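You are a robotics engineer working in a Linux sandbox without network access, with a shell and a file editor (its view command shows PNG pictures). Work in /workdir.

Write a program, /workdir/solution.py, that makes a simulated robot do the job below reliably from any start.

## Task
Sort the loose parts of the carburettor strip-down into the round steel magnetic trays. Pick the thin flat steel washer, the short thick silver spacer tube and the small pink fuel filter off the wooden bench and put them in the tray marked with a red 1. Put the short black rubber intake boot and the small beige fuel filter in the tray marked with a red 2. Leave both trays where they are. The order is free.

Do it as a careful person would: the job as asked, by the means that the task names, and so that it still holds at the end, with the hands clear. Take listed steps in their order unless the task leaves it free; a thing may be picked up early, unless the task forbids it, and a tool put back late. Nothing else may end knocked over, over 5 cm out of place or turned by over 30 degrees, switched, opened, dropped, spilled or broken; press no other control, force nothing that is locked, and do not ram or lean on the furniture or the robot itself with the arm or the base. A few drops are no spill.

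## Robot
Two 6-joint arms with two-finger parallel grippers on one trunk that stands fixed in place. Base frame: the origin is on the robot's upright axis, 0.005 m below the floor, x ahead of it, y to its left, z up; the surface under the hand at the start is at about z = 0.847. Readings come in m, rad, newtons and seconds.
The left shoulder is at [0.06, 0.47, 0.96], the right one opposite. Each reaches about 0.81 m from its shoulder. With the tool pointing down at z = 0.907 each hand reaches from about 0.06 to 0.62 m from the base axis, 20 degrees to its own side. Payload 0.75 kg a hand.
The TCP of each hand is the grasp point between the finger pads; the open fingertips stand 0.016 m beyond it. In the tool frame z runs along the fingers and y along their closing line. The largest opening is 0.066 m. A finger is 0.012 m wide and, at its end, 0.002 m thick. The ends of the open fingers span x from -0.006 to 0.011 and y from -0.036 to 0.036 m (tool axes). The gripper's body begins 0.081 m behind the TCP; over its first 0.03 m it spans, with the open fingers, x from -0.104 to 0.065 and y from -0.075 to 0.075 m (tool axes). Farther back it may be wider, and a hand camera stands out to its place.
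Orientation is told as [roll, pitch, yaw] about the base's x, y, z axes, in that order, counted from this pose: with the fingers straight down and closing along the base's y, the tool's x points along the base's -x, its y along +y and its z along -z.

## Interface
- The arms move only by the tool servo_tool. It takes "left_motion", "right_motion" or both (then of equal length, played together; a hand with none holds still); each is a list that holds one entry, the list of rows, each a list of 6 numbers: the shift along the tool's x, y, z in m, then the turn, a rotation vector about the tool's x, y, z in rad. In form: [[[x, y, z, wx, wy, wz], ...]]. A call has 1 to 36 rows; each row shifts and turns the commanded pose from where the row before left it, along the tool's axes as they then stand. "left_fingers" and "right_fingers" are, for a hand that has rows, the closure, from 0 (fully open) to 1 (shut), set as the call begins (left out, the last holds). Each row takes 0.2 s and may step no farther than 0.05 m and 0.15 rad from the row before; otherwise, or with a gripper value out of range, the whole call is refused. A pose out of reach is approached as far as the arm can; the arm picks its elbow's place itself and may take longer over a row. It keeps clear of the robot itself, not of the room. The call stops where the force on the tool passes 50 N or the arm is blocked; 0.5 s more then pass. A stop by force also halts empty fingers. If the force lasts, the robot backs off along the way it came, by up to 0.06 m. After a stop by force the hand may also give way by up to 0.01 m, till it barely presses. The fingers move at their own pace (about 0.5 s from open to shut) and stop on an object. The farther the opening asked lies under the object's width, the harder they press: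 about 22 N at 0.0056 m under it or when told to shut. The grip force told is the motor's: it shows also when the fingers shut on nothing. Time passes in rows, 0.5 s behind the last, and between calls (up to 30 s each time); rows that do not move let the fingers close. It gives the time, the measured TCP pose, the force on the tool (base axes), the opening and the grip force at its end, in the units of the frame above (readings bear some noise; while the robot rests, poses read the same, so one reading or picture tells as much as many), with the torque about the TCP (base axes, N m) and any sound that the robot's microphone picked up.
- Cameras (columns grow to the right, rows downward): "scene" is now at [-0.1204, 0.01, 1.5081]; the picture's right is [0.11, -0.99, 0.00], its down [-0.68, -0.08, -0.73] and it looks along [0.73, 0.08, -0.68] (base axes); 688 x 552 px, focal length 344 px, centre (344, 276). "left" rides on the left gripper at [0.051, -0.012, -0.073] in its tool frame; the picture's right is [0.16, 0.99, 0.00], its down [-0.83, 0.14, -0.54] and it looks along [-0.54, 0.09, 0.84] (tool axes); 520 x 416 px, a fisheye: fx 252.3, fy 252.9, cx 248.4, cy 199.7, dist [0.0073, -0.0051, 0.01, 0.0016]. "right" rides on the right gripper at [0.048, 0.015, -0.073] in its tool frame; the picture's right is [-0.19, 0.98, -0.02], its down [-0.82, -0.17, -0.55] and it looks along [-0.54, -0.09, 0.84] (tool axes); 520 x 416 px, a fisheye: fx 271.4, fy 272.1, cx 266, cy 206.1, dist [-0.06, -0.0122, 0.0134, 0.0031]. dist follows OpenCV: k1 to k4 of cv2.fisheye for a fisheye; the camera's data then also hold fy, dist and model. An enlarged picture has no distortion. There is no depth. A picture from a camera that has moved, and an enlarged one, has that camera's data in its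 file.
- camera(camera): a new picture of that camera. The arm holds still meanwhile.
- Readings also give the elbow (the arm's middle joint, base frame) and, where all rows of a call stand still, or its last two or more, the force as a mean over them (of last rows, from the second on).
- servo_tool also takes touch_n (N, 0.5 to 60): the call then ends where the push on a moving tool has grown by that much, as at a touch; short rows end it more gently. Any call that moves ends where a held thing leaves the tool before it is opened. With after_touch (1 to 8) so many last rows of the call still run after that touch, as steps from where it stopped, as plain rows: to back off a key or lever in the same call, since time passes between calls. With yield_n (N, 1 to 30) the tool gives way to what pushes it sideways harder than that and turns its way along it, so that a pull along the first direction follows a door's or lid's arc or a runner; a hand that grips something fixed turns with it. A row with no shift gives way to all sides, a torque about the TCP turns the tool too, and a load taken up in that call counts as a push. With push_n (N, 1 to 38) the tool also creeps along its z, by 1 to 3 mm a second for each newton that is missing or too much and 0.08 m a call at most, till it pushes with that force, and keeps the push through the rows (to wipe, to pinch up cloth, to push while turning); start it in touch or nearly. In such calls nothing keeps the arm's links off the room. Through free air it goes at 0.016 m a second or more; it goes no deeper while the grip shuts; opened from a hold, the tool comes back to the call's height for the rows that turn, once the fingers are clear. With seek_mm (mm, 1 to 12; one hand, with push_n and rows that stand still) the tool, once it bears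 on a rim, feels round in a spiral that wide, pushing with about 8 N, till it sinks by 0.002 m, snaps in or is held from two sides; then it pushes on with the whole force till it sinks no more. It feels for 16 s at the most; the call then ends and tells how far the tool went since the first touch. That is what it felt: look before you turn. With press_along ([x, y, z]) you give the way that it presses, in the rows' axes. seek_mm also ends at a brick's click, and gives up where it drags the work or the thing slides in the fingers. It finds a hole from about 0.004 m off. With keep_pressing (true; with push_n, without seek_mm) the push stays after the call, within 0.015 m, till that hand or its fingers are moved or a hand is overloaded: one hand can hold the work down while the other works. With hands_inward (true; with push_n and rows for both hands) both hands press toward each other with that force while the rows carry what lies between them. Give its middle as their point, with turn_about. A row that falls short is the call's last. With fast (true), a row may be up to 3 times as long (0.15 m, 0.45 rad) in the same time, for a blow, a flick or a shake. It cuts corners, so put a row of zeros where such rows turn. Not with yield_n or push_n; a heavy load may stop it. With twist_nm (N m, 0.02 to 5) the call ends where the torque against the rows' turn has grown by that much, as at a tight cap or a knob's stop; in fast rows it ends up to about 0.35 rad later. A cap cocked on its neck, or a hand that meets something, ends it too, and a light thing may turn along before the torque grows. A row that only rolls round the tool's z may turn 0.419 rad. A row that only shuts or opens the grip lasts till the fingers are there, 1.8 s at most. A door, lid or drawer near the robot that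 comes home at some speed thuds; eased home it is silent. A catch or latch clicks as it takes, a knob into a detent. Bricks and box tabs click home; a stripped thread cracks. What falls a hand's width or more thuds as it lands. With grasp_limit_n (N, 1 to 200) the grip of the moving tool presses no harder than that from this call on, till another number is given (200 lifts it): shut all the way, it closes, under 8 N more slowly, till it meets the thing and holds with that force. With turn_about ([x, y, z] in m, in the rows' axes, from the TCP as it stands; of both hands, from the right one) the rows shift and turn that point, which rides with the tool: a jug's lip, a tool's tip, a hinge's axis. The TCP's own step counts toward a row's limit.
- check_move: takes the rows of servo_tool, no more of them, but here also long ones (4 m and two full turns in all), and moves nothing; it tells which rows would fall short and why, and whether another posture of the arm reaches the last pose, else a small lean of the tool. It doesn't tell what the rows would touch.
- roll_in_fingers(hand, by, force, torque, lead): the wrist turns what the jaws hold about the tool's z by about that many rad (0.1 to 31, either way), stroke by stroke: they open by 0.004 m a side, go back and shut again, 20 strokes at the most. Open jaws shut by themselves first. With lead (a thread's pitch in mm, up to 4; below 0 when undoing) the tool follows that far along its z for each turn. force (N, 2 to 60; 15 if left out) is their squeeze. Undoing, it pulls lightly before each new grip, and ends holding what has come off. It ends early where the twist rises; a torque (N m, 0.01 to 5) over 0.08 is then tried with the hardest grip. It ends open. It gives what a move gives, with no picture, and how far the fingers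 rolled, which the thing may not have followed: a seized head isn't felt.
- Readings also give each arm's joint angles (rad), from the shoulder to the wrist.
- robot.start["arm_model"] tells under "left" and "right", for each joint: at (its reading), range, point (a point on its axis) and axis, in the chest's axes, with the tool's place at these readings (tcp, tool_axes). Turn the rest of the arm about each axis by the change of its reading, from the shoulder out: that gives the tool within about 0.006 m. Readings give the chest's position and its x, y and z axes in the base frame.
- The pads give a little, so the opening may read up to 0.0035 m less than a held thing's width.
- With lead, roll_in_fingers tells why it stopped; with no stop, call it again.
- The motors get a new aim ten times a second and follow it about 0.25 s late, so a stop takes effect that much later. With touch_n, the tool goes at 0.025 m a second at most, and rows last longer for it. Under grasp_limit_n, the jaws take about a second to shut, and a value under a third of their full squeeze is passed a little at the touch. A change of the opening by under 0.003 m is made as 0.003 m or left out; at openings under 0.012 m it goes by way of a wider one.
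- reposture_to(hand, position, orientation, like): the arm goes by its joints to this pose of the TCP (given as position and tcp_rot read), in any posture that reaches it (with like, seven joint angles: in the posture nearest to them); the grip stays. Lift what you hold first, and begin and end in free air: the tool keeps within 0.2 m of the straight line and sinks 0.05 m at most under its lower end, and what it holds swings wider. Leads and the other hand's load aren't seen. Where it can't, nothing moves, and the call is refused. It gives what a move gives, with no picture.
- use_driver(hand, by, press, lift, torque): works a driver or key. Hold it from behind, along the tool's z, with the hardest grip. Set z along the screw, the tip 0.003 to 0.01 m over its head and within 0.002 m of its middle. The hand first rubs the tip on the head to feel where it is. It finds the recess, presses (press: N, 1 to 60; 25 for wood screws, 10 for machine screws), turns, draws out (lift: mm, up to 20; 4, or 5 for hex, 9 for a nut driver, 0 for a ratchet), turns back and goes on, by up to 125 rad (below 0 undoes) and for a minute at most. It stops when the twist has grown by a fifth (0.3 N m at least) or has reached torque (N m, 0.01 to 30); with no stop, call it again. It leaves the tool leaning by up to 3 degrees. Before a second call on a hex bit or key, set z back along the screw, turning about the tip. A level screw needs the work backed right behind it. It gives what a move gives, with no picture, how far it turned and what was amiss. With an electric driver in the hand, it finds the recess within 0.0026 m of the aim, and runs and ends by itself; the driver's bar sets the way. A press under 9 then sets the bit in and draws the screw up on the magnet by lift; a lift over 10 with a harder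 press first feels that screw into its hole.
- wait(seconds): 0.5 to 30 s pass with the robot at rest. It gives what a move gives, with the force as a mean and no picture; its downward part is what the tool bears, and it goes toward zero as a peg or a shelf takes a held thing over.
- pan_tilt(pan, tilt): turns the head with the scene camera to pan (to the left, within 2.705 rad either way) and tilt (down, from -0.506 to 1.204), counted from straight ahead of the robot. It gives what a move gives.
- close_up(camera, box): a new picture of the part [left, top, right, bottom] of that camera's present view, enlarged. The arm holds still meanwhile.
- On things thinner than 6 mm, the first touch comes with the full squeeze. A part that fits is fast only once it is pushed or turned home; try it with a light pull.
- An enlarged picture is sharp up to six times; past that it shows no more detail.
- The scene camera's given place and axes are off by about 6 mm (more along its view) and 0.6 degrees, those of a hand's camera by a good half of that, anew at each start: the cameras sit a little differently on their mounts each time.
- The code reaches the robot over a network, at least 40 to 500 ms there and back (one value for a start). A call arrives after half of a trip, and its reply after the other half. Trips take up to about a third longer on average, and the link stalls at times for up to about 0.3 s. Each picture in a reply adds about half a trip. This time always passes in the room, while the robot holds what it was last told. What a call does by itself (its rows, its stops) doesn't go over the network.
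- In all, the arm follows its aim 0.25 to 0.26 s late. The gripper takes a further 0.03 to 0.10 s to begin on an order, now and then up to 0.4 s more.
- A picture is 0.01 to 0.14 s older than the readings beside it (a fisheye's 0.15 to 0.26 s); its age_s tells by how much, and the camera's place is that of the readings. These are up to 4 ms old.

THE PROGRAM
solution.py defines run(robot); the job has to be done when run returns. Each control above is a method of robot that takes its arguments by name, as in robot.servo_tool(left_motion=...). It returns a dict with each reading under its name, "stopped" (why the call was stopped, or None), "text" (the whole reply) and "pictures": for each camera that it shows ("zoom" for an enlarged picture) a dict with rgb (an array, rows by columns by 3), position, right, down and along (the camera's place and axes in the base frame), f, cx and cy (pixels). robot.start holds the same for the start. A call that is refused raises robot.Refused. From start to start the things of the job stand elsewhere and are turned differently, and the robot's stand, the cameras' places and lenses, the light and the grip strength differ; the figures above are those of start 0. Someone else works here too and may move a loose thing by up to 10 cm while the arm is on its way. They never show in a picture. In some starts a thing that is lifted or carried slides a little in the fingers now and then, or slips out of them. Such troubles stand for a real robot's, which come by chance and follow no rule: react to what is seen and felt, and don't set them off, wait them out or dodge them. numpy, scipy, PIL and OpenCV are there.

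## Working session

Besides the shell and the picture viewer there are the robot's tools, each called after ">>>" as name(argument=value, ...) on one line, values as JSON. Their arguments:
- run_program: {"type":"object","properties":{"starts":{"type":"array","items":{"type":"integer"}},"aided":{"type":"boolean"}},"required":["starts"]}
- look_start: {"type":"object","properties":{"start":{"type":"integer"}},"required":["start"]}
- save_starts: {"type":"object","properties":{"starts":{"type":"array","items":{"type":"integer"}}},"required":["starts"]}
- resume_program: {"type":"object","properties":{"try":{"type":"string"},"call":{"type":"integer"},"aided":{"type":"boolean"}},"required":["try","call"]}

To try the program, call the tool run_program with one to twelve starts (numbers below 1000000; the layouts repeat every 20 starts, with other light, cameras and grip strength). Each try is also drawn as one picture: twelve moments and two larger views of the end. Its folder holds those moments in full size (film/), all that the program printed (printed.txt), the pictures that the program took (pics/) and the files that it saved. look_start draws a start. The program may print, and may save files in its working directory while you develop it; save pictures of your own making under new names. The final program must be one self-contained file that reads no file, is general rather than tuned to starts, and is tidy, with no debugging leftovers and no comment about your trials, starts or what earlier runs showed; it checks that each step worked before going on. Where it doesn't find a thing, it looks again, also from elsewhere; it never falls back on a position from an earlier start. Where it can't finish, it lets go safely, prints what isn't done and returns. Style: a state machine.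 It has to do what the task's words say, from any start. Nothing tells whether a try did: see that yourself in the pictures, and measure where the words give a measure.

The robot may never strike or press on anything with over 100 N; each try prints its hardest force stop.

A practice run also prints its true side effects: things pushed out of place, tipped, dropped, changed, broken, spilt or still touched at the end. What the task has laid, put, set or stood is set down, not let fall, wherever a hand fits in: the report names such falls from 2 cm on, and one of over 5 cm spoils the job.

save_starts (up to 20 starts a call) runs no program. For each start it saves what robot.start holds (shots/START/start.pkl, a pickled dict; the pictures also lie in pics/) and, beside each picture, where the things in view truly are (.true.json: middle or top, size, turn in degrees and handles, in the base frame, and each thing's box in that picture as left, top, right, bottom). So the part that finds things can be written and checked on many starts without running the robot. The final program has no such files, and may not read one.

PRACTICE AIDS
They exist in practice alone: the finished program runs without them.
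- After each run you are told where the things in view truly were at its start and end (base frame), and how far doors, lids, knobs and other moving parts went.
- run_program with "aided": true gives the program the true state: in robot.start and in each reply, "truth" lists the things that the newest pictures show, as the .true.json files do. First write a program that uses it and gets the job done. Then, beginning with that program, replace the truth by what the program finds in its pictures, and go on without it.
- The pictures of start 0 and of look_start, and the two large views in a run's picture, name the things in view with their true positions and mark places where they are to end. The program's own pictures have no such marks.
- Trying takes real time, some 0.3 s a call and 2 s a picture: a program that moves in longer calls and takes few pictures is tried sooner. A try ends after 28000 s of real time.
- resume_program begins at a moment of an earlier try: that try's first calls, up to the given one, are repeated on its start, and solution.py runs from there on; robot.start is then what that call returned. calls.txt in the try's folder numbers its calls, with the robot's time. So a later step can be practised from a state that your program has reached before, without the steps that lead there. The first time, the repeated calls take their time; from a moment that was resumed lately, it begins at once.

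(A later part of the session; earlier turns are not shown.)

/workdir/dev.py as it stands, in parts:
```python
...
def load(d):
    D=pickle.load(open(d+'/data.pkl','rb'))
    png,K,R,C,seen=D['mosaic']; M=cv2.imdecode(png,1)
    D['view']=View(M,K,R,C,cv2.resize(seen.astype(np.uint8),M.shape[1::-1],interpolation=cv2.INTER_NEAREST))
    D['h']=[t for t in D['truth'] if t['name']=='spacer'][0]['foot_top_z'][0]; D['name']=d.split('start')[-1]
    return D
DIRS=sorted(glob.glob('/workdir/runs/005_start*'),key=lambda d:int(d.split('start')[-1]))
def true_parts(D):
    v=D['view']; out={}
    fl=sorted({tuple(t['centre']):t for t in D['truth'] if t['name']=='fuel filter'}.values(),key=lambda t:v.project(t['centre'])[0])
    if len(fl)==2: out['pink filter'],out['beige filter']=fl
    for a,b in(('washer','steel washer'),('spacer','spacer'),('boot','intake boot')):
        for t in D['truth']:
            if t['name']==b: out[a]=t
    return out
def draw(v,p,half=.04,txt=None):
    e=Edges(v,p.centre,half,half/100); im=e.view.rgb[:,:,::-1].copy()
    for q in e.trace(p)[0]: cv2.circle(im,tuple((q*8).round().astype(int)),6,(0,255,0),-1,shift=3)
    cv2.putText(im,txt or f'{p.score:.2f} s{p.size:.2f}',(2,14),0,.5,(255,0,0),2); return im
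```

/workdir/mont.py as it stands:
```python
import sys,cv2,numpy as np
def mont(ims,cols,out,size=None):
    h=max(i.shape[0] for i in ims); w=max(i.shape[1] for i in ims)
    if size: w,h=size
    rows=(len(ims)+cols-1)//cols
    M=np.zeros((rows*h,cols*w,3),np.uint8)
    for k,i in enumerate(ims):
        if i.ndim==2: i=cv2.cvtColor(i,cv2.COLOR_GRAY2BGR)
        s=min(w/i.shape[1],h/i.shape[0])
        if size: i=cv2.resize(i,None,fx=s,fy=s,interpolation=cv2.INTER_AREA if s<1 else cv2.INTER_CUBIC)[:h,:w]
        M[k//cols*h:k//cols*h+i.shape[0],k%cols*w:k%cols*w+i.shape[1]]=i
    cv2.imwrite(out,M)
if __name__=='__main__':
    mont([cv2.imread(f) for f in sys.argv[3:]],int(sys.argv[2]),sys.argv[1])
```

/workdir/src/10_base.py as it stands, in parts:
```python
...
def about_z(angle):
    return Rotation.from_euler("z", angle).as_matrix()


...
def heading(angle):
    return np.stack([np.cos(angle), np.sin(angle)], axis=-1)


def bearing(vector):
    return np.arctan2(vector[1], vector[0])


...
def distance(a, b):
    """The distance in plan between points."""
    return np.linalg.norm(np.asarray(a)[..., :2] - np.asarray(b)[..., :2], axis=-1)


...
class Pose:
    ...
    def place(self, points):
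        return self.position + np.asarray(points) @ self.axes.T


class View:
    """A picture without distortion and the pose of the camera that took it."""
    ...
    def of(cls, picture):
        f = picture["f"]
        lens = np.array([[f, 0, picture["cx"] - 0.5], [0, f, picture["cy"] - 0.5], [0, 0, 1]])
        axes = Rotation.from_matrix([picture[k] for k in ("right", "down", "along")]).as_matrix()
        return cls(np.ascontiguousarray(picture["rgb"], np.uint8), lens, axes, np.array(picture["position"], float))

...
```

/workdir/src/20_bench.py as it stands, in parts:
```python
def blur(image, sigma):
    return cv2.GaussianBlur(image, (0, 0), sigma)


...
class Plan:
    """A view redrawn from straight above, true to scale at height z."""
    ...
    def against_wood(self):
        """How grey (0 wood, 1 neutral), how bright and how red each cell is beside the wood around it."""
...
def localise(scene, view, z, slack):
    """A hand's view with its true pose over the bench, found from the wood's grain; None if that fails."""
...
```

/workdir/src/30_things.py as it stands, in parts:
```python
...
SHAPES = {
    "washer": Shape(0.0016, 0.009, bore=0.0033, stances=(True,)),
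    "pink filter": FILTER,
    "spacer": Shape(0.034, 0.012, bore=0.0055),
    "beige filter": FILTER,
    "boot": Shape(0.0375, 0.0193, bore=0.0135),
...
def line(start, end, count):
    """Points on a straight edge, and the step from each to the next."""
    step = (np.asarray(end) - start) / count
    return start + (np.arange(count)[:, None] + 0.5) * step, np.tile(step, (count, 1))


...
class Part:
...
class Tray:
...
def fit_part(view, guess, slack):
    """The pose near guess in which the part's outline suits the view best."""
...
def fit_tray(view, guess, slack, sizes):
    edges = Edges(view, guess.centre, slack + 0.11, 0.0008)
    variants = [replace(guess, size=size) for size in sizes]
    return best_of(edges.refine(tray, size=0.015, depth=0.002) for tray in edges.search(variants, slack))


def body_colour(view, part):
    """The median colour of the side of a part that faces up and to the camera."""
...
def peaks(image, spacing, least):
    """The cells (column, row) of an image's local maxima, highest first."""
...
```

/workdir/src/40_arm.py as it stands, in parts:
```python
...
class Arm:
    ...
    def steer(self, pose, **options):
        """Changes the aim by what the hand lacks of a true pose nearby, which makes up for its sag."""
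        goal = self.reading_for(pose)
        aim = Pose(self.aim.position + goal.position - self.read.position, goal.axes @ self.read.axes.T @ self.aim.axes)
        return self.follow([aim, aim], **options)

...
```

View /workdir/v/a.png

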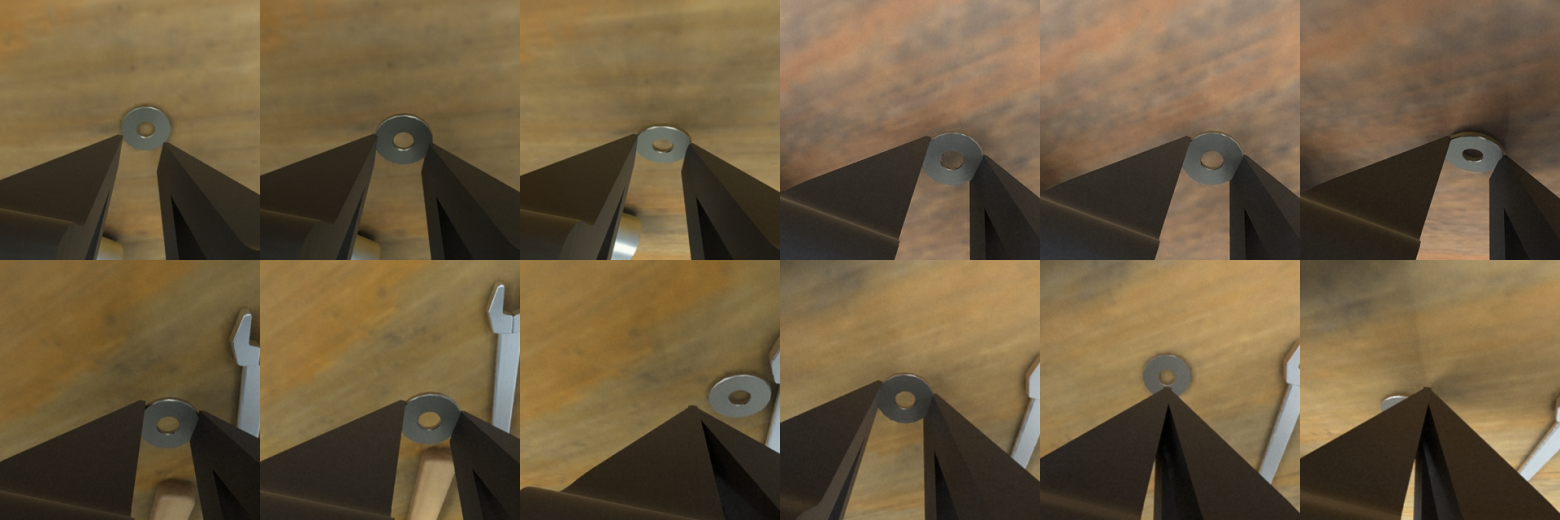

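```bash
cd /workdir
sed -i "s#^DIRS=.*#DIRS=sorted(glob.glob('/workdir/runs/00[57]_start*'),key=lambda d:int(d.split('start')[-1]))#" dev.py
cat > t13.py <<'E'
from dev import *
def find_trays(view, z):
    centre=view.position[:2]+0.75*heading(bearing(view.axes[2]))
    plan = Plan(view, centre, 0.7, z + 0.025, 0.004)
    grey = np.clip(plan.against_wood()[0], 0, 1)
    r=np.hypot(*np.mgrid[-27:28,-27:28])*plan.cell
    disc,ring=(r<.06)*1.,((r>.085)&(r<.105))*1.
    m=cv2.filter2D(grey*plan.valid,-1,disc/disc.sum()-ring/ring.sum())
    return [(m[c[1],c[0]],fit_tray(view,Tray(plan.place(c),z),.025,np.arange(.85,1.16,.03))) for c in peaks(m,15,.3)]
ims=[]
for d in DIRS:
    D=load(d); v=D['view']; t0=time.time(); T=find_trays(v,D['h'])
    print(D['name'],[(round(float(m),2),round(float(t.score),2)) for m,t in T],round(time.time()-t0,1))
    for m,t in T:
        if t.score>.45:
            p=Plan(v,t.xy,.08,t.floor,.0008); im=p.rgb.transpose(1,0,2)[::-1,::-1,::-1].copy(); cv2.putText(im,f"{D['name']} {t.score:.2f}",(2,14),0,.5,(255,0,0),2); ims.append(im)
mont(ims,8,'v/a.png')
E
python3 t13.py
```

```text
0 [(0.94, 0.77), (0.92, 0.8), (0.83, 0.77), (0.76, 0.06), (0.73, 0.08), (0.72, 0.73), (0.71, 0.41), (0.6, 0.22), (0.55, 0.29), (0.48, 0.38), (0.48, 0.29), (0.42, 0.23), (0.35, 0.34), (0.35, 0.3), (0.35, 0.32), (0.34, 0.37), (0.33, 0.21)] 1.0
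1 [(0.9, 0.8), (0.89, 0.78), (0.76, 0.8), (0.65, 0.75), (0.57, 0.09), (0.55, 0.35), (0.53, 0.27), (0.52, 0.3), (0.49, 0.36), (0.48, 0.2), (0.47, 0.32), (0.39, 0.47), (0.36, 0.34), (0.34, 0.32)] 0.8
2 [(0.89, 0.81), (0.84, 0.79), (0.68, 0.22), (0.66, 0.24), (0.6, 0.26), (0.5, 0.24), (0.32, 0.28)] 0.4
4 [(0.93, 0.81), (0.92, 0.76), (0.54, 0.11), (0.54, 0.1), (0.53, 0.07), (0.51, 0.08), (0.48, 0.28), (0.47, 0.29), (0.45, 0.06), (0.42, 0.26), (0.42, 0.46), (0.41, 0.1), (0.4, 0.23), (0.37, 0.24), (0.36, 0.27), (0.3, 0.2)] 0.9
5 [(0.87, 0.82), (0.84, 0.8), (0.57, 0.43), (0.57, 0.39), (0.3, 0.36)] 0.3
6 [(0.94, 0.8), (0.92, 0.78), (0.76, 0.09), (0.73, 0.26), (0.52, 0.17), (0.51, 0.37), (0.36, 0.27), (0.34, 0.36), (0.31, 0.34)] 0.5
7 [(0.76, 0.82), (0.71, 0.66), (0.66, 0.24), (0.57, 0.79), (0.53, 0.28), (0.51, 0.22), (0.5, 0.15), (0.48, 0.4), (0.47, 0.26), (0.47, 0.15), (0.46, 0.24), (0.44, 0.35), (0.44, 0.25), (0.44, 0.36), (0.33, 0.34), (0.32, 0.39), (0.31, 0.2), (0.31, 0.36)] 1.0
8 [(0.94, 0.82), (0.89, 0.8), (0.69, 0.3), (0.65, 0.18), (0.52, 0.28), (0.49, 0.39), (0.42, 0.11), (0.39, 0.4), (0.33, 0.28), (0.32, 0.3)] 0.6
9 [(0.86, 0.77), (0.83, 0.78), (0.73, 0.68), (0.64, 0.3), (0.64, 0.72), (0.62, 0.07), (0.61, 0.24), (0.6, 0.27), (0.55, 0.16), (0.35, 0.57), (0.35, 0.17), (0.35, 0.16), (0.32, 0.3), (0.31, 0.44), (0.31, 0.32)] 0.8
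10 [(0.95, 0.82), (0.93, 0.79), (0.77, 0.81), (0.74, 0.78), (0.72, 0.39), (0.66, 0.28), (0.64, 0.34), (0.51, 0.21), (0.51, 0.28), (0.48, 0.41), (0.47, 0.49), (0.47, 0.25), (0.47, 0.22), (0.42, 0.42), (0.37, 0.33), (0.35, 0.33)] 0.9
11 [(0.85, 0.8), (0.77, 0.74), (0.75, 0.09), (0.69, 0.26), (0.68, 0.24), (0.61, 0.11), (0.55, 0.15), (0.53, 0.08), (0.39, 0.16)] 0.6
12 [(0.94, 0.77), (0.92, 0.73), (0.91, 0.27), (0.52, 0.46), (0.5, 0.08), (0.42, 0.06), (0.36, 0.38), (0.31, 0.24), (0.3, 0.32)] 0.5
13 [(0.92, 0.81), (0.86, 0.84), (0.62, 0.24), (0.52, 0.27), (0.51, 0.17), (0.41, 0.28), (0.4, 0.24), (0.37, 0.31), (0.36, 0.11)] 0.5
14 [(0.92, 0.81), (0.91, 0.79), (0.82, 0.24), (0.82, 0.76), (0.75, 0.39), (0.71, 0.76), (0.6, 0.25), (0.55, 0.25), (0.49, 0.32), (0.47, 0.33), (0.44, 0.28), (0.44, 0.26), (0.4, 0.35), (0.39, 0.31), (0.31, 0.31)] 0.8
16 [(0.93, 0.76), (0.66, 0.39), (0.63, 0.75), (0.6, 0.22), (0.58, 0.08), (0.49, 0.2), (0.48, 0.27), (0.46, 0.24), (0.44, 0.33), (0.42, 0.35), (0.4, 0.25), (0.37, 0.1), (0.35, 0.11), (0.3, 0.22)] 0.8
17 [(0.94, 0.82), (0.87, 0.78), (0.83, 0.25), (0.68, 0.29), (0.66, 0.08), (0.65, 0.28), (0.63, 0.8), (0.63, 0.29), (0.49, 0.31), (0.45, 0.19), (0.41, 0.28), (0.4, 0.26), (0.34, 0.29), (0.31, 0.43), (0.3, 0.21)] 0.8
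```

View /workdir/v/a.png

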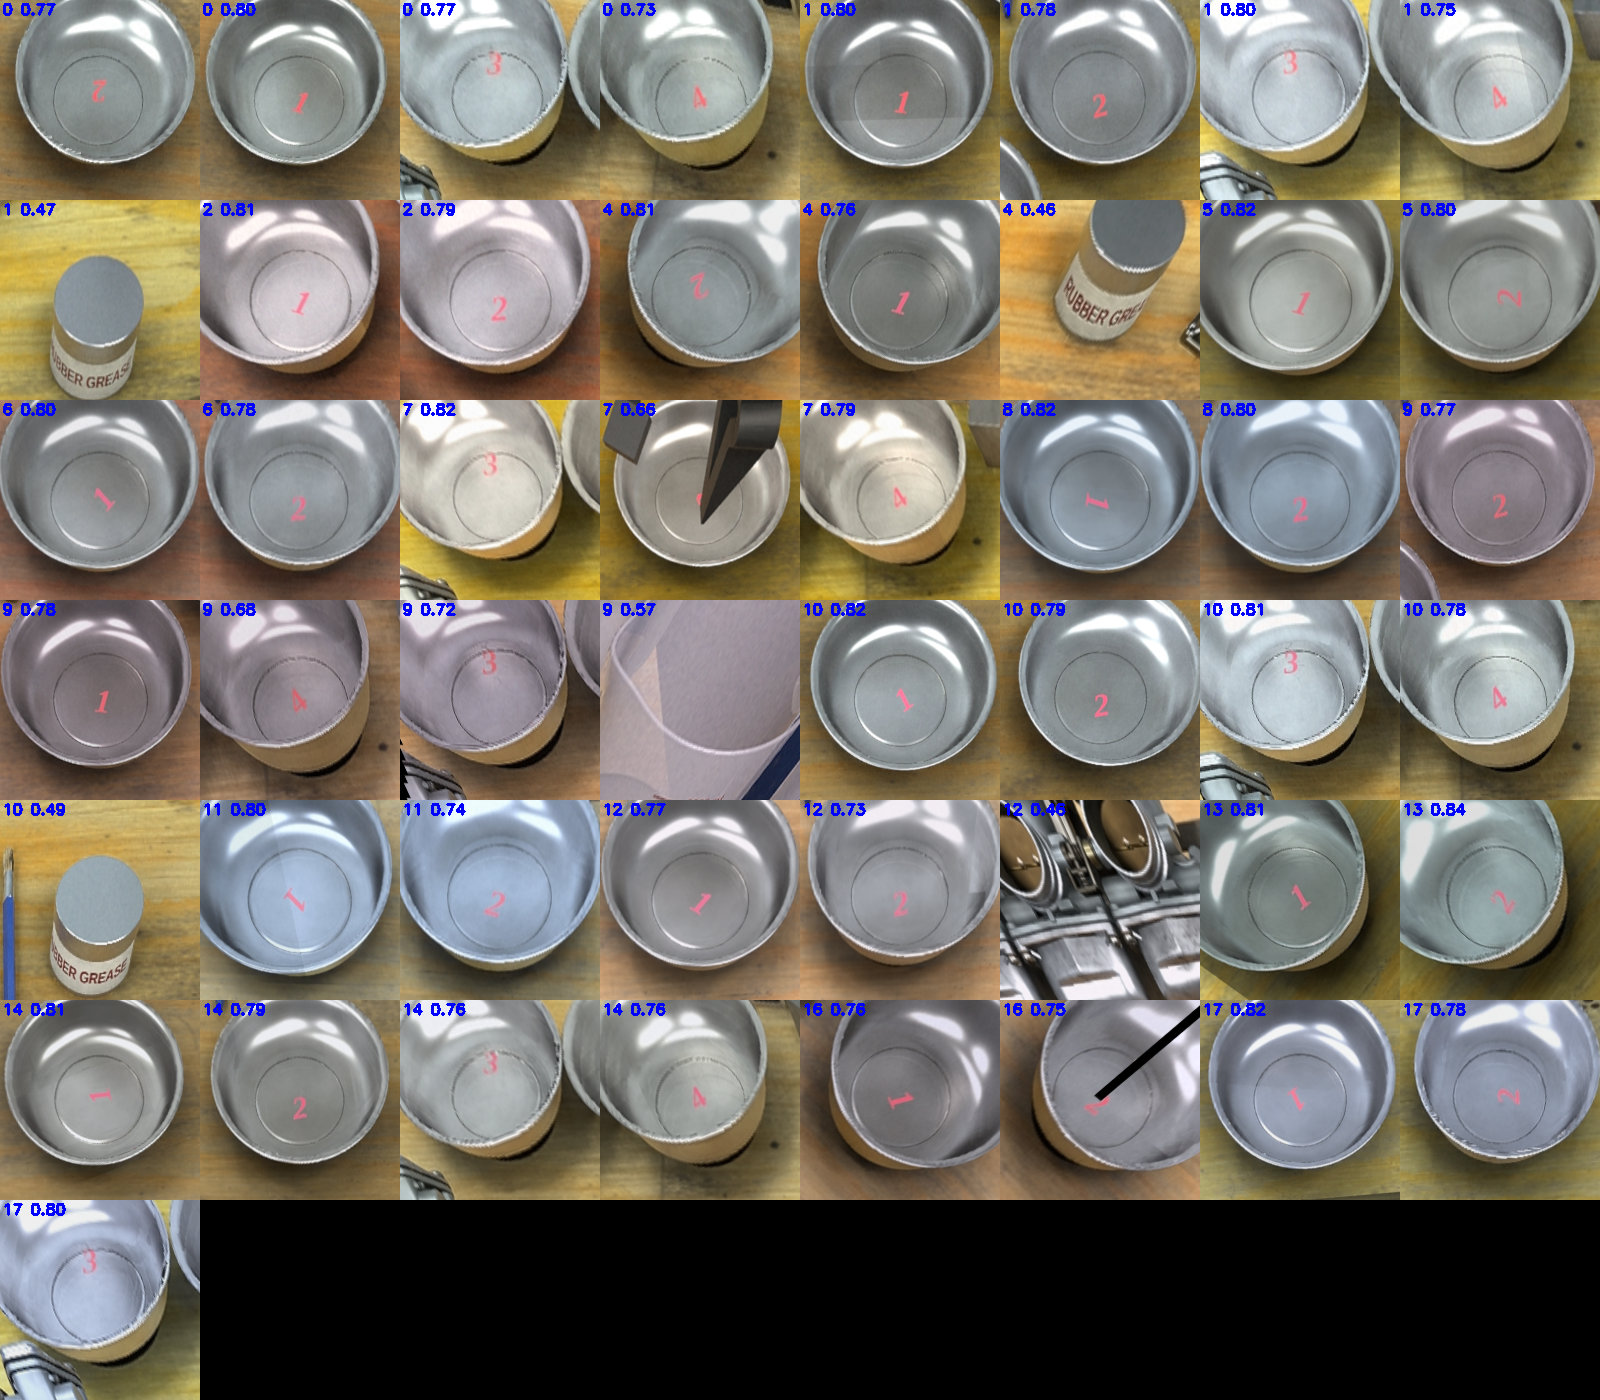

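```bash
cd /workdir && cat > t14.py <<'E'
exec(open('t13.py').read().split('ims=[]')[0])
ims=[]
for d in [x for x in DIRS if x.endswith(('start1','start10'))]:
    D=load(d); v=D['view']
    for m,t in find_trays(v,D['h']):
        if t.score>.6:
            p=Plan(v,t.xy,.045,t.floor,.0005); r=p.colour[...,1]; r=blur(r-np.median(r),4); w=np.clip(r-.3*r.max(),0,1); c=p.place(ndimage.center_of_mass(w)[::-1])
            p=Plan(v,c,.015,t.floor,.0001); r=p.colour[...,1]; r=r-np.median(r); im=cv2.cvtColor((np.clip(r/r.max(),0,1)*255).astype(np.uint8).T[::-1,::-1].copy(),8)
            for k in range(0,300,50): cv2.line(im,(k,0),(k,300),(0,128,0)); cv2.line(im,(0,k),(300,k),(0,128,0))
            ims.append(im); print(t.size,r.max())
mont(ims,4,'v/a.png')
E
python3 t14.py
```

```text
0.9782775433989597 0.8511362
0.9793120867350531 0.9093299
0.9870435691078241 0.22394323
0.9880510673793991 0.63359594
0.9663236594719667 0.78256464
0.9668385474741472 0.92598915
0.9749893968127357 0.24828625
0.9715663063213781 0.23158026
```

View /workdir/v/a.png

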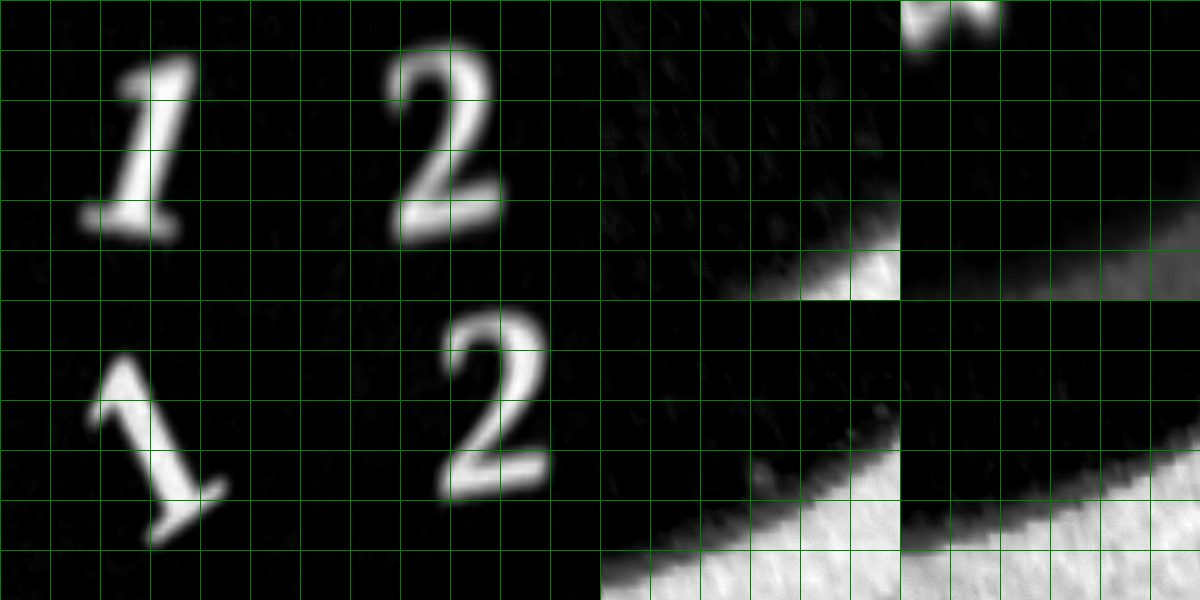

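```bash
cd /workdir && cat > src/35_find.py <<'E'


DIGIT_STROKES = {
    "1": [(-2.9, 5.8), (2, 8.3), (-1.1, -7.3), (-5.1, -7.3), (2.7, -7.3)],
    "2": [(-4.2, 4.8), (-3.3, 7.2), (0, 8.4), (3, 7.2), (3.5, 4.2), (1.6, 0.5), (-5.8, -7.3), (2.9, -7)],
    "3": [(-3, 6.5), (0, 8.5), (3.5, 7), (3, 3.5), (-1, 1), (3, -1), (3, -5), (-1, -8), (-5, -6.5)],
    "4": [(1, -8), (3.5, 8), (-6, -3), (5, -3)],
}


def read_digit(view, tray):
    """The red digit on a tray's floor, or None. The strokes are in mm."""
    plan = Plan(view, tray.xy, 0.05, tray.floor, 0.0007)
    red = plan.colour[..., 1] + plan.colour[..., 2] / 2
    red = np.clip(red - np.median(red), 0, None) * plan.valid
    energy = cv2.matchTemplate(red ** 2, np.ones((40, 40), np.float32), cv2.TM_CCORR)
    matches = []
    for digit, stroke in DIGIT_STROKES.items():
        for angle in np.radians(np.arange(0, 360, 8)):
            corners = 20 + stroke @ about_z(angle)[:2, :2] * 0.001 * tray.size / plan.cell
            drawn = cv2.polylines(np.zeros((160, 160), np.float32), [np.int32(4 * corners)], False, 1, 15)
            drawn = blur(cv2.resize(drawn, (40, 40), interpolation=cv2.INTER_AREA), 1)
            fit = cv2.matchTemplate(red, drawn / np.linalg.norm(drawn), cv2.TM_CCORR) / np.sqrt(energy + 0.3)
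            matches.append((fit.max(), digit))
    fit, digit = max(matches)
    DBG.append({d:round(float(max(m for m,e in matches if e==d)),2) for d in '1234'})
    return digit if fit > 0.75 else None


def stand_out(image, cell, inner, outer):
    """The mean within the ring of radii inner about each cell, less that within the ring outer."""
    reach = int(outer[1] / cell) + 1
    radius = np.hypot(*np.mgrid[-reach:reach + 1, -reach:reach + 1]) * cell
    rings = [((low <= radius) & (radius <= high)).astype(np.float32) for low, high in (inner, outer)]
    return cv2.filter2D(image.astype(np.float32), -1, rings[0] / rings[0].sum() - rings[1] / rings[1].sum())


def find_trays(view, centre, half, z):
    """The round steel trays on the bench around centre."""
    plan = Plan(view, centre, half, z + 0.025, 0.004)
    steel = stand_out(np.clip(plan.against_wood()[0], 0, 1) * plan.valid, plan.cell, (0, 0.06), (0.085, 0.105))
    trays = [fit_tray(view, Tray(plan.place(cell), z), 0.025, np.linspace(0.85, 1.15, 11)) for cell in peaks(steel, 15, 0.4)]
    return [tray for tray in trays if tray.score > 0.6]
DBG=[]
E
cat > t15.py <<'E'
from dev import *
out={}
for d in DIRS:
    D=load(d); v=D['view']; t0=time.time(); c=v.position[:2]+0.75*heading(bearing(v.axes[2])); DBG.clear()
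    T=find_trays(v,c,.7,D['h']); r=[read_digit(v,t) for t in T]
    print(D['name'],[(a,list(b.values())) for a,b in zip(r,DBG)],round(time.time()-t0,1))
    hs=[]
    for H in D['hand']:
        if H['tag']=='tips': continue
        u=localise(v,View.of(H['pic']),D['h'],.06)
        if u is not None: hs.append((H['tag'],H['thing'],u.__dict__))
    out[D['name']]=dict(trays=[(a,t.__dict__) for a,t in zip(r,T)],hand=hs)
pickle.dump(out,open('v/cache.pkl','wb'))
E
python3 t15.py
```

```text
0 [('2', [0.9, 0.95, 0.85, 0.77]), ('1', [0.94, 0.8, 0.84, 0.78]), ('3', [0.84, 0.81, 0.91, 0.82]), ('4', [0.82, 0.75, 0.81, 0.94])] 0.8
1 [('1', [0.96, 0.81, 0.83, 0.76]), ('2', [0.88, 0.96, 0.84, 0.77]), ('3', [0.83, 0.81, 0.9, 0.8]), ('4', [0.79, 0.73, 0.79, 0.96])] 0.8
2 [('1', [0.93, 0.79, 0.82, 0.76]), ('2', [0.88, 0.95, 0.84, 0.77])] 0.5
4 [('2', [0.87, 0.95, 0.84, 0.78]), ('1', [0.94, 0.8, 0.82, 0.76])] 0.7
5 [('1', [0.92, 0.79, 0.8, 0.74]), ('2', [0.85, 0.95, 0.82, 0.76])] 0.4
6 [('1', [0.95, 0.82, 0.83, 0.76]), ('2', [0.88, 0.95, 0.83, 0.78])] 0.4
7 [('3', [0.82, 0.8, 0.9, 0.81]), (None, [0.69, 0.64, 0.67, 0.68]), ('4', [0.81, 0.75, 0.81, 0.95])] 0.9
8 [('1', [0.95, 0.79, 0.82, 0.74]), ('2', [0.87, 0.96, 0.82, 0.76])] 0.5
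9 [('2', [0.88, 0.95, 0.84, 0.77]), ('1', [0.95, 0.8, 0.82, 0.76]), ('4', [0.81, 0.75, 0.8, 0.94]), ('3', [0.81, 0.79, 0.9, 0.79])] 0.7
10 [('1', [0.94, 0.8, 0.81, 0.74]), ('2', [0.87, 0.96, 0.83, 0.75]), ('3', [0.83, 0.8, 0.92, 0.79]), ('4', [0.79, 0.73, 0.78, 0.96])] 1.0
11 [('1', [0.94, 0.78, 0.8, 0.74]), ('2', [0.86, 0.94, 0.82, 0.78])] 0.6
12 [('1', [0.94, 0.81, 0.84, 0.77]), ('2', [0.88, 0.95, 0.83, 0.78])] 0.5
13 [('1', [0.94, 0.8, 0.81, 0.75]), ('2', [0.88, 0.94, 0.82, 0.77])] 0.5
14 [('1', [0.93, 0.79, 0.82, 0.76]), ('2', [0.89, 0.95, 0.85, 0.79]), ('3', [0.83, 0.8, 0.9, 0.83]), ('4', [0.81, 0.74, 0.8, 0.95])] 0.8
16 [('1', [0.94, 0.8, 0.84, 0.76]), ('1', [0.83, 0.82, 0.74, 0.82])] 0.6
17 [('1', [0.94, 0.79, 0.81, 0.75]), ('2', [0.89, 0.95, 0.86, 0.76]), ('3', [0.82, 0.8, 0.89, 0.81])] 0.7
```

```bash
cd /workdir && cat >> dev.py <<'E'
CACHE=pickle.load(open('/workdir/v/cache.pkl','rb'))
KINDS=[('beige filter',False),('spacer',False),('spacer',True),('boot',True),('boot',False),('washer',True)]
E
cat > t16.py <<'E'
from dev import *
ims=[]
np.set_printoptions(precision=2,suppress=True)
for d in DIRS:
    D=load(d); v=D['view']; T=true_parts(D)
    for n in SHAPES:
        if n not in T: continue
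        for tag,t,u in CACHE[D['name']]['hand']:
            if t is None or t['centre']!=T[n]['centre']: continue
            u=View(**u)
            p=fit_part(v,Part(n,np.array(t['centre'][:2]),D['h'],n in('washer','boot')),.03)
            if p.score<.5: continue
            q=fit_part(u,p,.012)
            ims.append((n,draw(u,q,txt=f"{D['name']} {q.score:.2f} {q.size/p.size:.2f} {distance(p.xy,q.xy)*1e3:.0f}"))); break
ims.sort(key=lambda x:x[0])
mont([i for _,i in ims],10,'v/a.png',(170,170))
E
python3 t16.py
```

```text
(no output)
```

View /workdir/v/a.png

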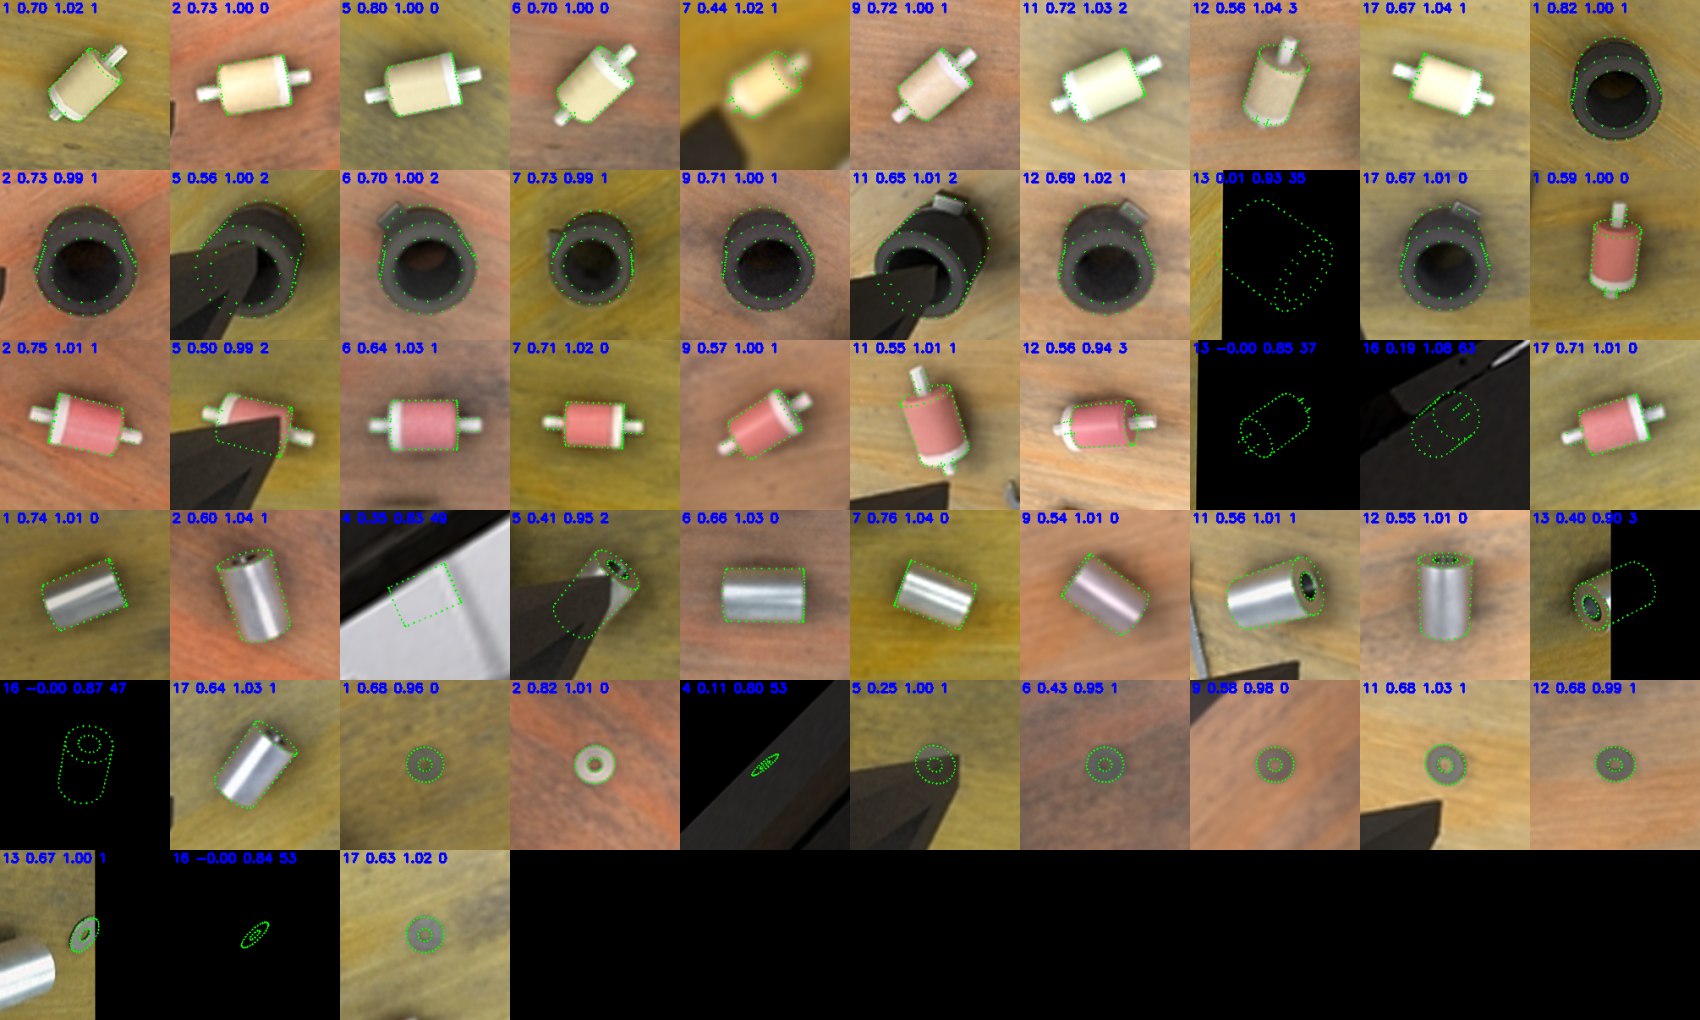

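```bash
cd /workdir && python3 - <<'E'
s=open('src/35_find.py').read()
s=s.replace('''    energy = cv2.matchTemplate(red ** 2, np.ones((40, 40), np.float32), cv2.TM_CCORR)
''','''    painted = cv2.matchTemplate(red ** 2, np.ones((40, 40), np.float32), cv2.TM_CCORR) > 2
''')
s=s.replace('''            fit = cv2.matchTemplate(red, drawn / np.linalg.norm(drawn), cv2.TM_CCORR) / np.sqrt(energy + 0.3)
            matches.append((fit.max(), digit))''','''            matches.append((np.max(cv2.matchTemplate(red, drawn, cv2.TM_CCOEFF_NORMED) * painted), digit))''')
s=s.replace('''    DBG.append({d:round(float(max(m for m,e in matches if e==d)),2) for d in '1234'})
''','').replace('fit > 0.75','fit > 0.84').replace('DBG=[]\n','')
open('src/35_find.py','w').write(s)
E
cat > t17.py <<'E'
from dev import *
np.set_printoptions(precision=2,suppress=True,linewidth=200)
rows={n:[] for n in SHAPES}
for d in DIRS:
    D=load(d); v=D['view']; T=true_parts(D); z=D['h']
    trays=[Tray(**t) for a,t in CACHE[D['name']]['trays']]
    steel=np.median(np.concatenate([Plan(v,t.xy,.03,t.floor,.002).colour for t in trays]),axis=(0,1))
    size=np.median([t.size for t in trays])
    for n in SHAPES:
        if n not in T: continue
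        p=fit_part(v,Part(n,np.array(T[n]['centre'][:2]),z,n in('washer','boot')),.03)
        if p.score<.5: continue
        sc=[fit_part(v,Part(k,p.xy,z,u),.01) for k,u in KINDS]
        wood=np.median(Plan(v,p.xy,.05,z,.002).colour,axis=(0,1))
        rows[n].append(f"{D['name']:3}{np.array([q.score for q in sc])} sz {p.size/size:.2f} col {body_colour(v,p)-[wood[0],*steel[1:]]} wood {wood-[0,*steel[1:]]}")
for n in rows: print(n); print('\n'.join(rows[n]))
E
python3 t17.py
```

```text
washer
0  [0.22 0.21 0.14 0.1  0.14 0.66] sz 1.03 col [ 0.03  0.01 -0.07] wood [ 4.95  0.21 -0.35]
1  [0.35 0.3  0.14 0.14 0.16 0.8 ] sz 1.03 col [ 0.04 -0.   -0.06] wood [ 4.99  0.15 -0.45]
2  [0.22 0.24 0.17 0.08 0.14 0.71] sz 0.97 col [ 0.03  0.03 -0.07] wood [ 4.98  0.31 -0.27]
4  [0.39 0.32 0.17 0.14 0.2  0.81] sz 1.04 col [-0.2   0.01 -0.09] wood [ 4.93  0.26 -0.41]
5  [0.35 0.3  0.17 0.14 0.19 0.8 ] sz 0.98 col [ 0.16  0.   -0.07] wood [ 4.8   0.12 -0.46]
6  [0.35 0.24 0.15 0.11 0.16 0.79] sz 0.97 col [ 0.1   0.01 -0.05] wood [ 4.87  0.27 -0.16]
8  [0.37 0.33 0.21 0.13 0.18 0.84] sz 0.98 col [ 0.16 -0.01 -0.06] wood [ 4.83  0.22 -0.24]
9  [0.24 0.28 0.16 0.1  0.16 0.81] sz 1.01 col [-0.12  0.01 -0.05] wood [ 4.99  0.17 -0.27]
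10 [0.38 0.34 0.2  0.19 0.23 0.84] sz 0.99 col [ 0.09  0.   -0.07] wood [ 4.88  0.22 -0.46]
11 [0.29 0.3  0.21 0.16 0.18 0.79] sz 0.99 col [-0.13  0.01 -0.07] wood [ 5.1  0.2 -0.4]
12 [0.35 0.27 0.13 0.09 0.15 0.73] sz 1.04 col [-0.25  0.01 -0.06] wood [ 5.17  0.19 -0.27]
13 [0.34 0.33 0.23 0.21 0.28 0.85] sz 0.97 col [ 0.23 -0.01 -0.08] wood [ 5.14  0.16 -0.47]
14 [0.29 0.23 0.14 0.19 0.21 0.7 ] sz 1.05 col [-0.07  0.01 -0.07] wood [ 4.92  0.17 -0.35]
16 [0.34 0.26 0.2  0.15 0.24 0.71] sz 1.05 col [-0.25 -0.01 -0.06] wood [ 5.05  0.17 -0.25]
17 [0.36 0.25 0.15 0.14 0.23 0.79] sz 0.98 col [ 0.03  0.   -0.06] wood [ 5.    0.11 -0.47]
pink filter
0  [0.61 0.53 0.22 0.22 0.25 0.38] sz 0.94 col [ 0.3   0.54 -0.08] wood [ 4.92  0.21 -0.32]
1  [0.64 0.55 0.25 0.2  0.29 0.4 ] sz 1.00 col [ 0.2   0.48 -0.08] wood [ 5.01  0.15 -0.5 ]
2  [0.64 0.51 0.23 0.19 0.26 0.4 ] sz 0.98 col [ 0.3   0.35 -0.02] wood [ 5.02  0.33 -0.31]
4  [0.76 0.6  0.32 0.27 0.28 0.36] sz 0.98 col [ 0.21  0.48 -0.01] wood [ 4.99  0.26 -0.45]
5  [0.79 0.57 0.24 0.21 0.35 0.41] sz 0.99 col [ 0.35  0.42 -0.01] wood [ 4.8   0.13 -0.51]
6  [0.72 0.57 0.23 0.19 0.28 0.35] sz 0.99 col [0.31 0.42 0.02] wood [ 4.87  0.28 -0.19]
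7  [0.7  0.52 0.26 0.27 0.36 0.38] sz 1.00 col [ 0.45  0.34 -0.01] wood [ 4.86  0.15 -0.73]
8  [0.65 0.57 0.37 0.21 0.31 0.41] sz 0.98 col [ 0.31  0.51 -0.02] wood [ 4.88  0.24 -0.28]
9  [0.67 0.6  0.26 0.19 0.27 0.29] sz 0.98 col [ 0.19  0.41 -0.07] wood [ 4.95  0.18 -0.28]
10 [0.83 0.63 0.24 0.17 0.28 0.47] sz 0.99 col [0.42 0.5  0.03] wood [ 4.87  0.2  -0.4 ]
11 [0.64 0.54 0.32 0.22 0.28 0.34] sz 0.99 col [ 0.15  0.4  -0.09] wood [ 5.09  0.21 -0.41]
12 [0.59 0.52 0.27 0.22 0.31 0.4 ] sz 0.96 col [0.11 0.38 0.03] wood [ 5.17  0.18 -0.26]
13 [0.69 0.7  0.34 0.32 0.43 0.44] sz 1.03 col [ 0.36  0.14 -0.01] wood [ 5.17  0.16 -0.54]
14 [0.62 0.52 0.22 0.16 0.29 0.4 ] sz 0.90 col [0.29 0.46 0.04] wood [ 4.92  0.16 -0.33]
16 [0.68 0.59 0.38 0.22 0.28 0.36] sz 0.93 col [ 0.05  0.46 -0.03] wood [ 5.08  0.16 -0.24]
17 [0.69 0.61 0.3  0.26 0.32 0.4 ] sz 0.99 col [ 0.3   0.42 -0.07] wood [ 5.01  0.12 -0.48]
spacer
0  [0.45 0.62 0.22 0.16 0.3  0.49] sz 0.98 col [ 0.39 -0.02  0.02] wood [ 4.93  0.21 -0.35]
1  [0.48 0.74 0.24 0.25 0.43 0.29] sz 0.98 col [ 0.47 -0.01  0.02] wood [ 5.02  0.15 -0.5 ]
2  [0.46 0.62 0.43 0.19 0.29 0.39] sz 0.96 col [ 0.37 -0.02  0.01] wood [ 4.97  0.32 -0.28]
4  [0.53 0.74 0.27 0.16 0.3  0.51] sz 0.97 col [ 0.17 -0.03  0.01] wood [ 4.93  0.3  -0.53]
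5  [0.5  0.74 0.28 0.28 0.49 0.34] sz 0.98 col [ 0.55 -0.    0.02] wood [ 4.76  0.11 -0.4 ]
6  [0.47 0.66 0.26 0.23 0.4  0.36] sz 0.98 col [0.45 0.01 0.01] wood [ 4.89  0.28 -0.19]
7  [0.61 0.83 0.25 0.27 0.4  0.3 ] sz 0.98 col [ 0.66 -0.03  0.03] wood [ 4.79  0.15 -0.73]
8  [0.54 0.75 0.22 0.21 0.38 0.31] sz 0.98 col [ 0.55 -0.03  0.01] wood [ 4.81  0.21 -0.24]
9  [0.5  0.68 0.29 0.14 0.28 0.58] sz 0.98 col [ 0.16 -0.02  0.03] wood [ 4.94  0.18 -0.3 ]
10 [0.58 0.79 0.38 0.17 0.37 0.58] sz 0.98 col [ 0.41 -0.03  0.02] wood [ 4.87  0.21 -0.44]
11 [0.45 0.7  0.3  0.27 0.43 0.43] sz 0.99 col [ 0.39  0.03 -0.09] wood [ 5.07  0.16 -0.34]
12 [0.46 0.68 0.2  0.16 0.29 0.41] sz 0.98 col [ 0.17 -0.03  0.02] wood [ 5.1   0.17 -0.23]
13 [0.5  0.77 0.31 0.34 0.45 0.41] sz 1.00 col [0.43 0.08 0.  ] wood [ 5.16  0.16 -0.49]
14 [0.46 0.58 0.24 0.14 0.28 0.47] sz 0.99 col [ 0.25 -0.02  0.02] wood [ 4.93  0.16 -0.31]
16 [0.47 0.66 0.23 0.19 0.36 0.31] sz 1.00 col [ 0.19 -0.02  0.02] wood [ 4.96  0.14 -0.21]
17 [0.51 0.78 0.24 0.23 0.47 0.34] sz 0.97 col [ 0.38 -0.01 -0.  ] wood [ 4.96  0.12 -0.46]
beige filter
0  [0.79 0.41 0.24 0.19 0.26 0.39] sz 0.98 col [ 0.52  0.07 -0.26] wood [ 4.91  0.22 -0.38]
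1  [0.68 0.57 0.35 0.21 0.3  0.48] sz 0.98 col [ 0.46  0.06 -0.24] wood [ 4.89  0.15 -0.54]
2  [0.66 0.56 0.21 0.24 0.28 0.31] sz 0.99 col [ 0.55  0.02 -0.19] wood [ 4.95  0.32 -0.32]
4  [0.58 0.5  0.21 0.19 0.3  0.37] sz 0.98 col [ 0.45  0.07 -0.21] wood [ 4.96  0.24 -0.4 ]
5  [0.8  0.61 0.24 0.2  0.33 0.42] sz 0.99 col [ 0.59  0.07 -0.2 ] wood [ 4.73  0.11 -0.49]
6  [0.78 0.63 0.27 0.22 0.31 0.42] sz 0.98 col [ 0.49  0.07 -0.18] wood [ 4.9   0.3  -0.22]
7  [0.71 0.5  0.24 0.25 0.3  0.3 ] sz 1.00 col [ 0.74 -0.   -0.23] wood [ 4.71  0.16 -0.81]
8  [0.79 0.79 0.32 0.27 0.4  0.35] sz 1.00 col [ 0.56  0.07 -0.21] wood [ 4.87  0.25 -0.32]
9  [0.76 0.58 0.3  0.16 0.31 0.44] sz 0.99 col [ 0.36  0.05 -0.2 ] wood [ 4.98  0.18 -0.28]
10 [0.69 0.54 0.23 0.2  0.3  0.38] sz 0.97 col [ 0.56  0.07 -0.22] wood [ 4.88  0.15 -0.29]
11 [0.57 0.49 0.18 0.21 0.27 0.34] sz 0.98 col [ 0.41  0.05 -0.18] wood [ 5.11  0.16 -0.32]
12 [0.62 0.54 0.41 0.2  0.31 0.4 ] sz 0.99 col [ 0.33  0.06 -0.16] wood [ 5.14  0.2  -0.3 ]
13 [0.78 0.6  0.27 0.28 0.36 0.49] sz 0.98 col [ 0.7   0.08 -0.18] wood [ 4.7   0.17 -0.58]
14 [0.78 0.6  0.48 0.18 0.3  0.54] sz 0.98 col [ 0.47  0.07 -0.19] wood [ 4.88  0.16 -0.36]
17 [0.77 0.72 0.27 0.24 0.32 0.35] sz 0.97 col [ 0.52  0.06 -0.21] wood [ 4.97  0.12 -0.49]
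boot
0  [0.42 0.48 0.48 0.78 0.53 0.3 ] sz 0.99 col [-0.36  0.05 -0.06] wood [ 4.82  0.21 -0.35]
1  [0.36 0.52 0.46 0.8  0.56 0.26] sz 1.01 col [-0.38  0.04 -0.06] wood [ 4.94  0.15 -0.54]
2  [0.39 0.52 0.34 0.74 0.52 0.34] sz 1.01 col [-0.27  0.06 -0.06] wood [ 4.86  0.34 -0.36]
4  [0.42 0.53 0.43 0.79 0.65 0.46] sz 1.00 col [-0.34  0.04 -0.06] wood [ 4.8   0.26 -0.44]
5  [0.41 0.49 0.33 0.77 0.55 0.29] sz 1.01 col [-0.21  0.05 -0.06] wood [ 4.64  0.12 -0.53]
6  [0.41 0.46 0.37 0.78 0.48 0.32] sz 1.01 col [-0.34  0.05 -0.05] wood [ 4.8   0.29 -0.22]
7  [0.42 0.52 0.48 0.82 0.56 0.28] sz 1.01 col [-0.16  0.05 -0.06] wood [ 4.68  0.16 -0.74]
8  [0.39 0.47 0.42 0.77 0.53 0.27] sz 0.99 col [-0.31  0.05 -0.05] wood [ 4.79  0.23 -0.3 ]
9  [0.4  0.53 0.45 0.79 0.62 0.31] sz 1.01 col [-0.43  0.03 -0.05] wood [ 4.86  0.17 -0.28]
10 [0.35 0.45 0.49 0.76 0.52 0.28] sz 1.02 col [-0.24  0.04 -0.05] wood [ 4.78  0.21 -0.42]
11 [0.4  0.53 0.33 0.78 0.57 0.27] sz 1.00 col [-0.44  0.05 -0.07] wood [ 5.07  0.17 -0.36]
12 [0.41 0.54 0.42 0.81 0.6  0.46] sz 1.00 col [-0.47  0.03 -0.05] wood [ 4.99  0.18 -0.26]
13 [0.4  0.56 0.4  0.77 0.55 0.49] sz 1.03 col [-0.14  0.04 -0.06] wood [ 4.61  0.17 -0.57]
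14 [0.42 0.57 0.44 0.83 0.62 0.45] sz 1.00 col [-0.29  0.05 -0.05] wood [ 4.72  0.16 -0.35]
17 [0.29 0.54 0.44 0.77 0.57 0.46] sz 0.99 col [-0.3   0.04 -0.06] wood [ 4.81  0.11 -0.41]
```

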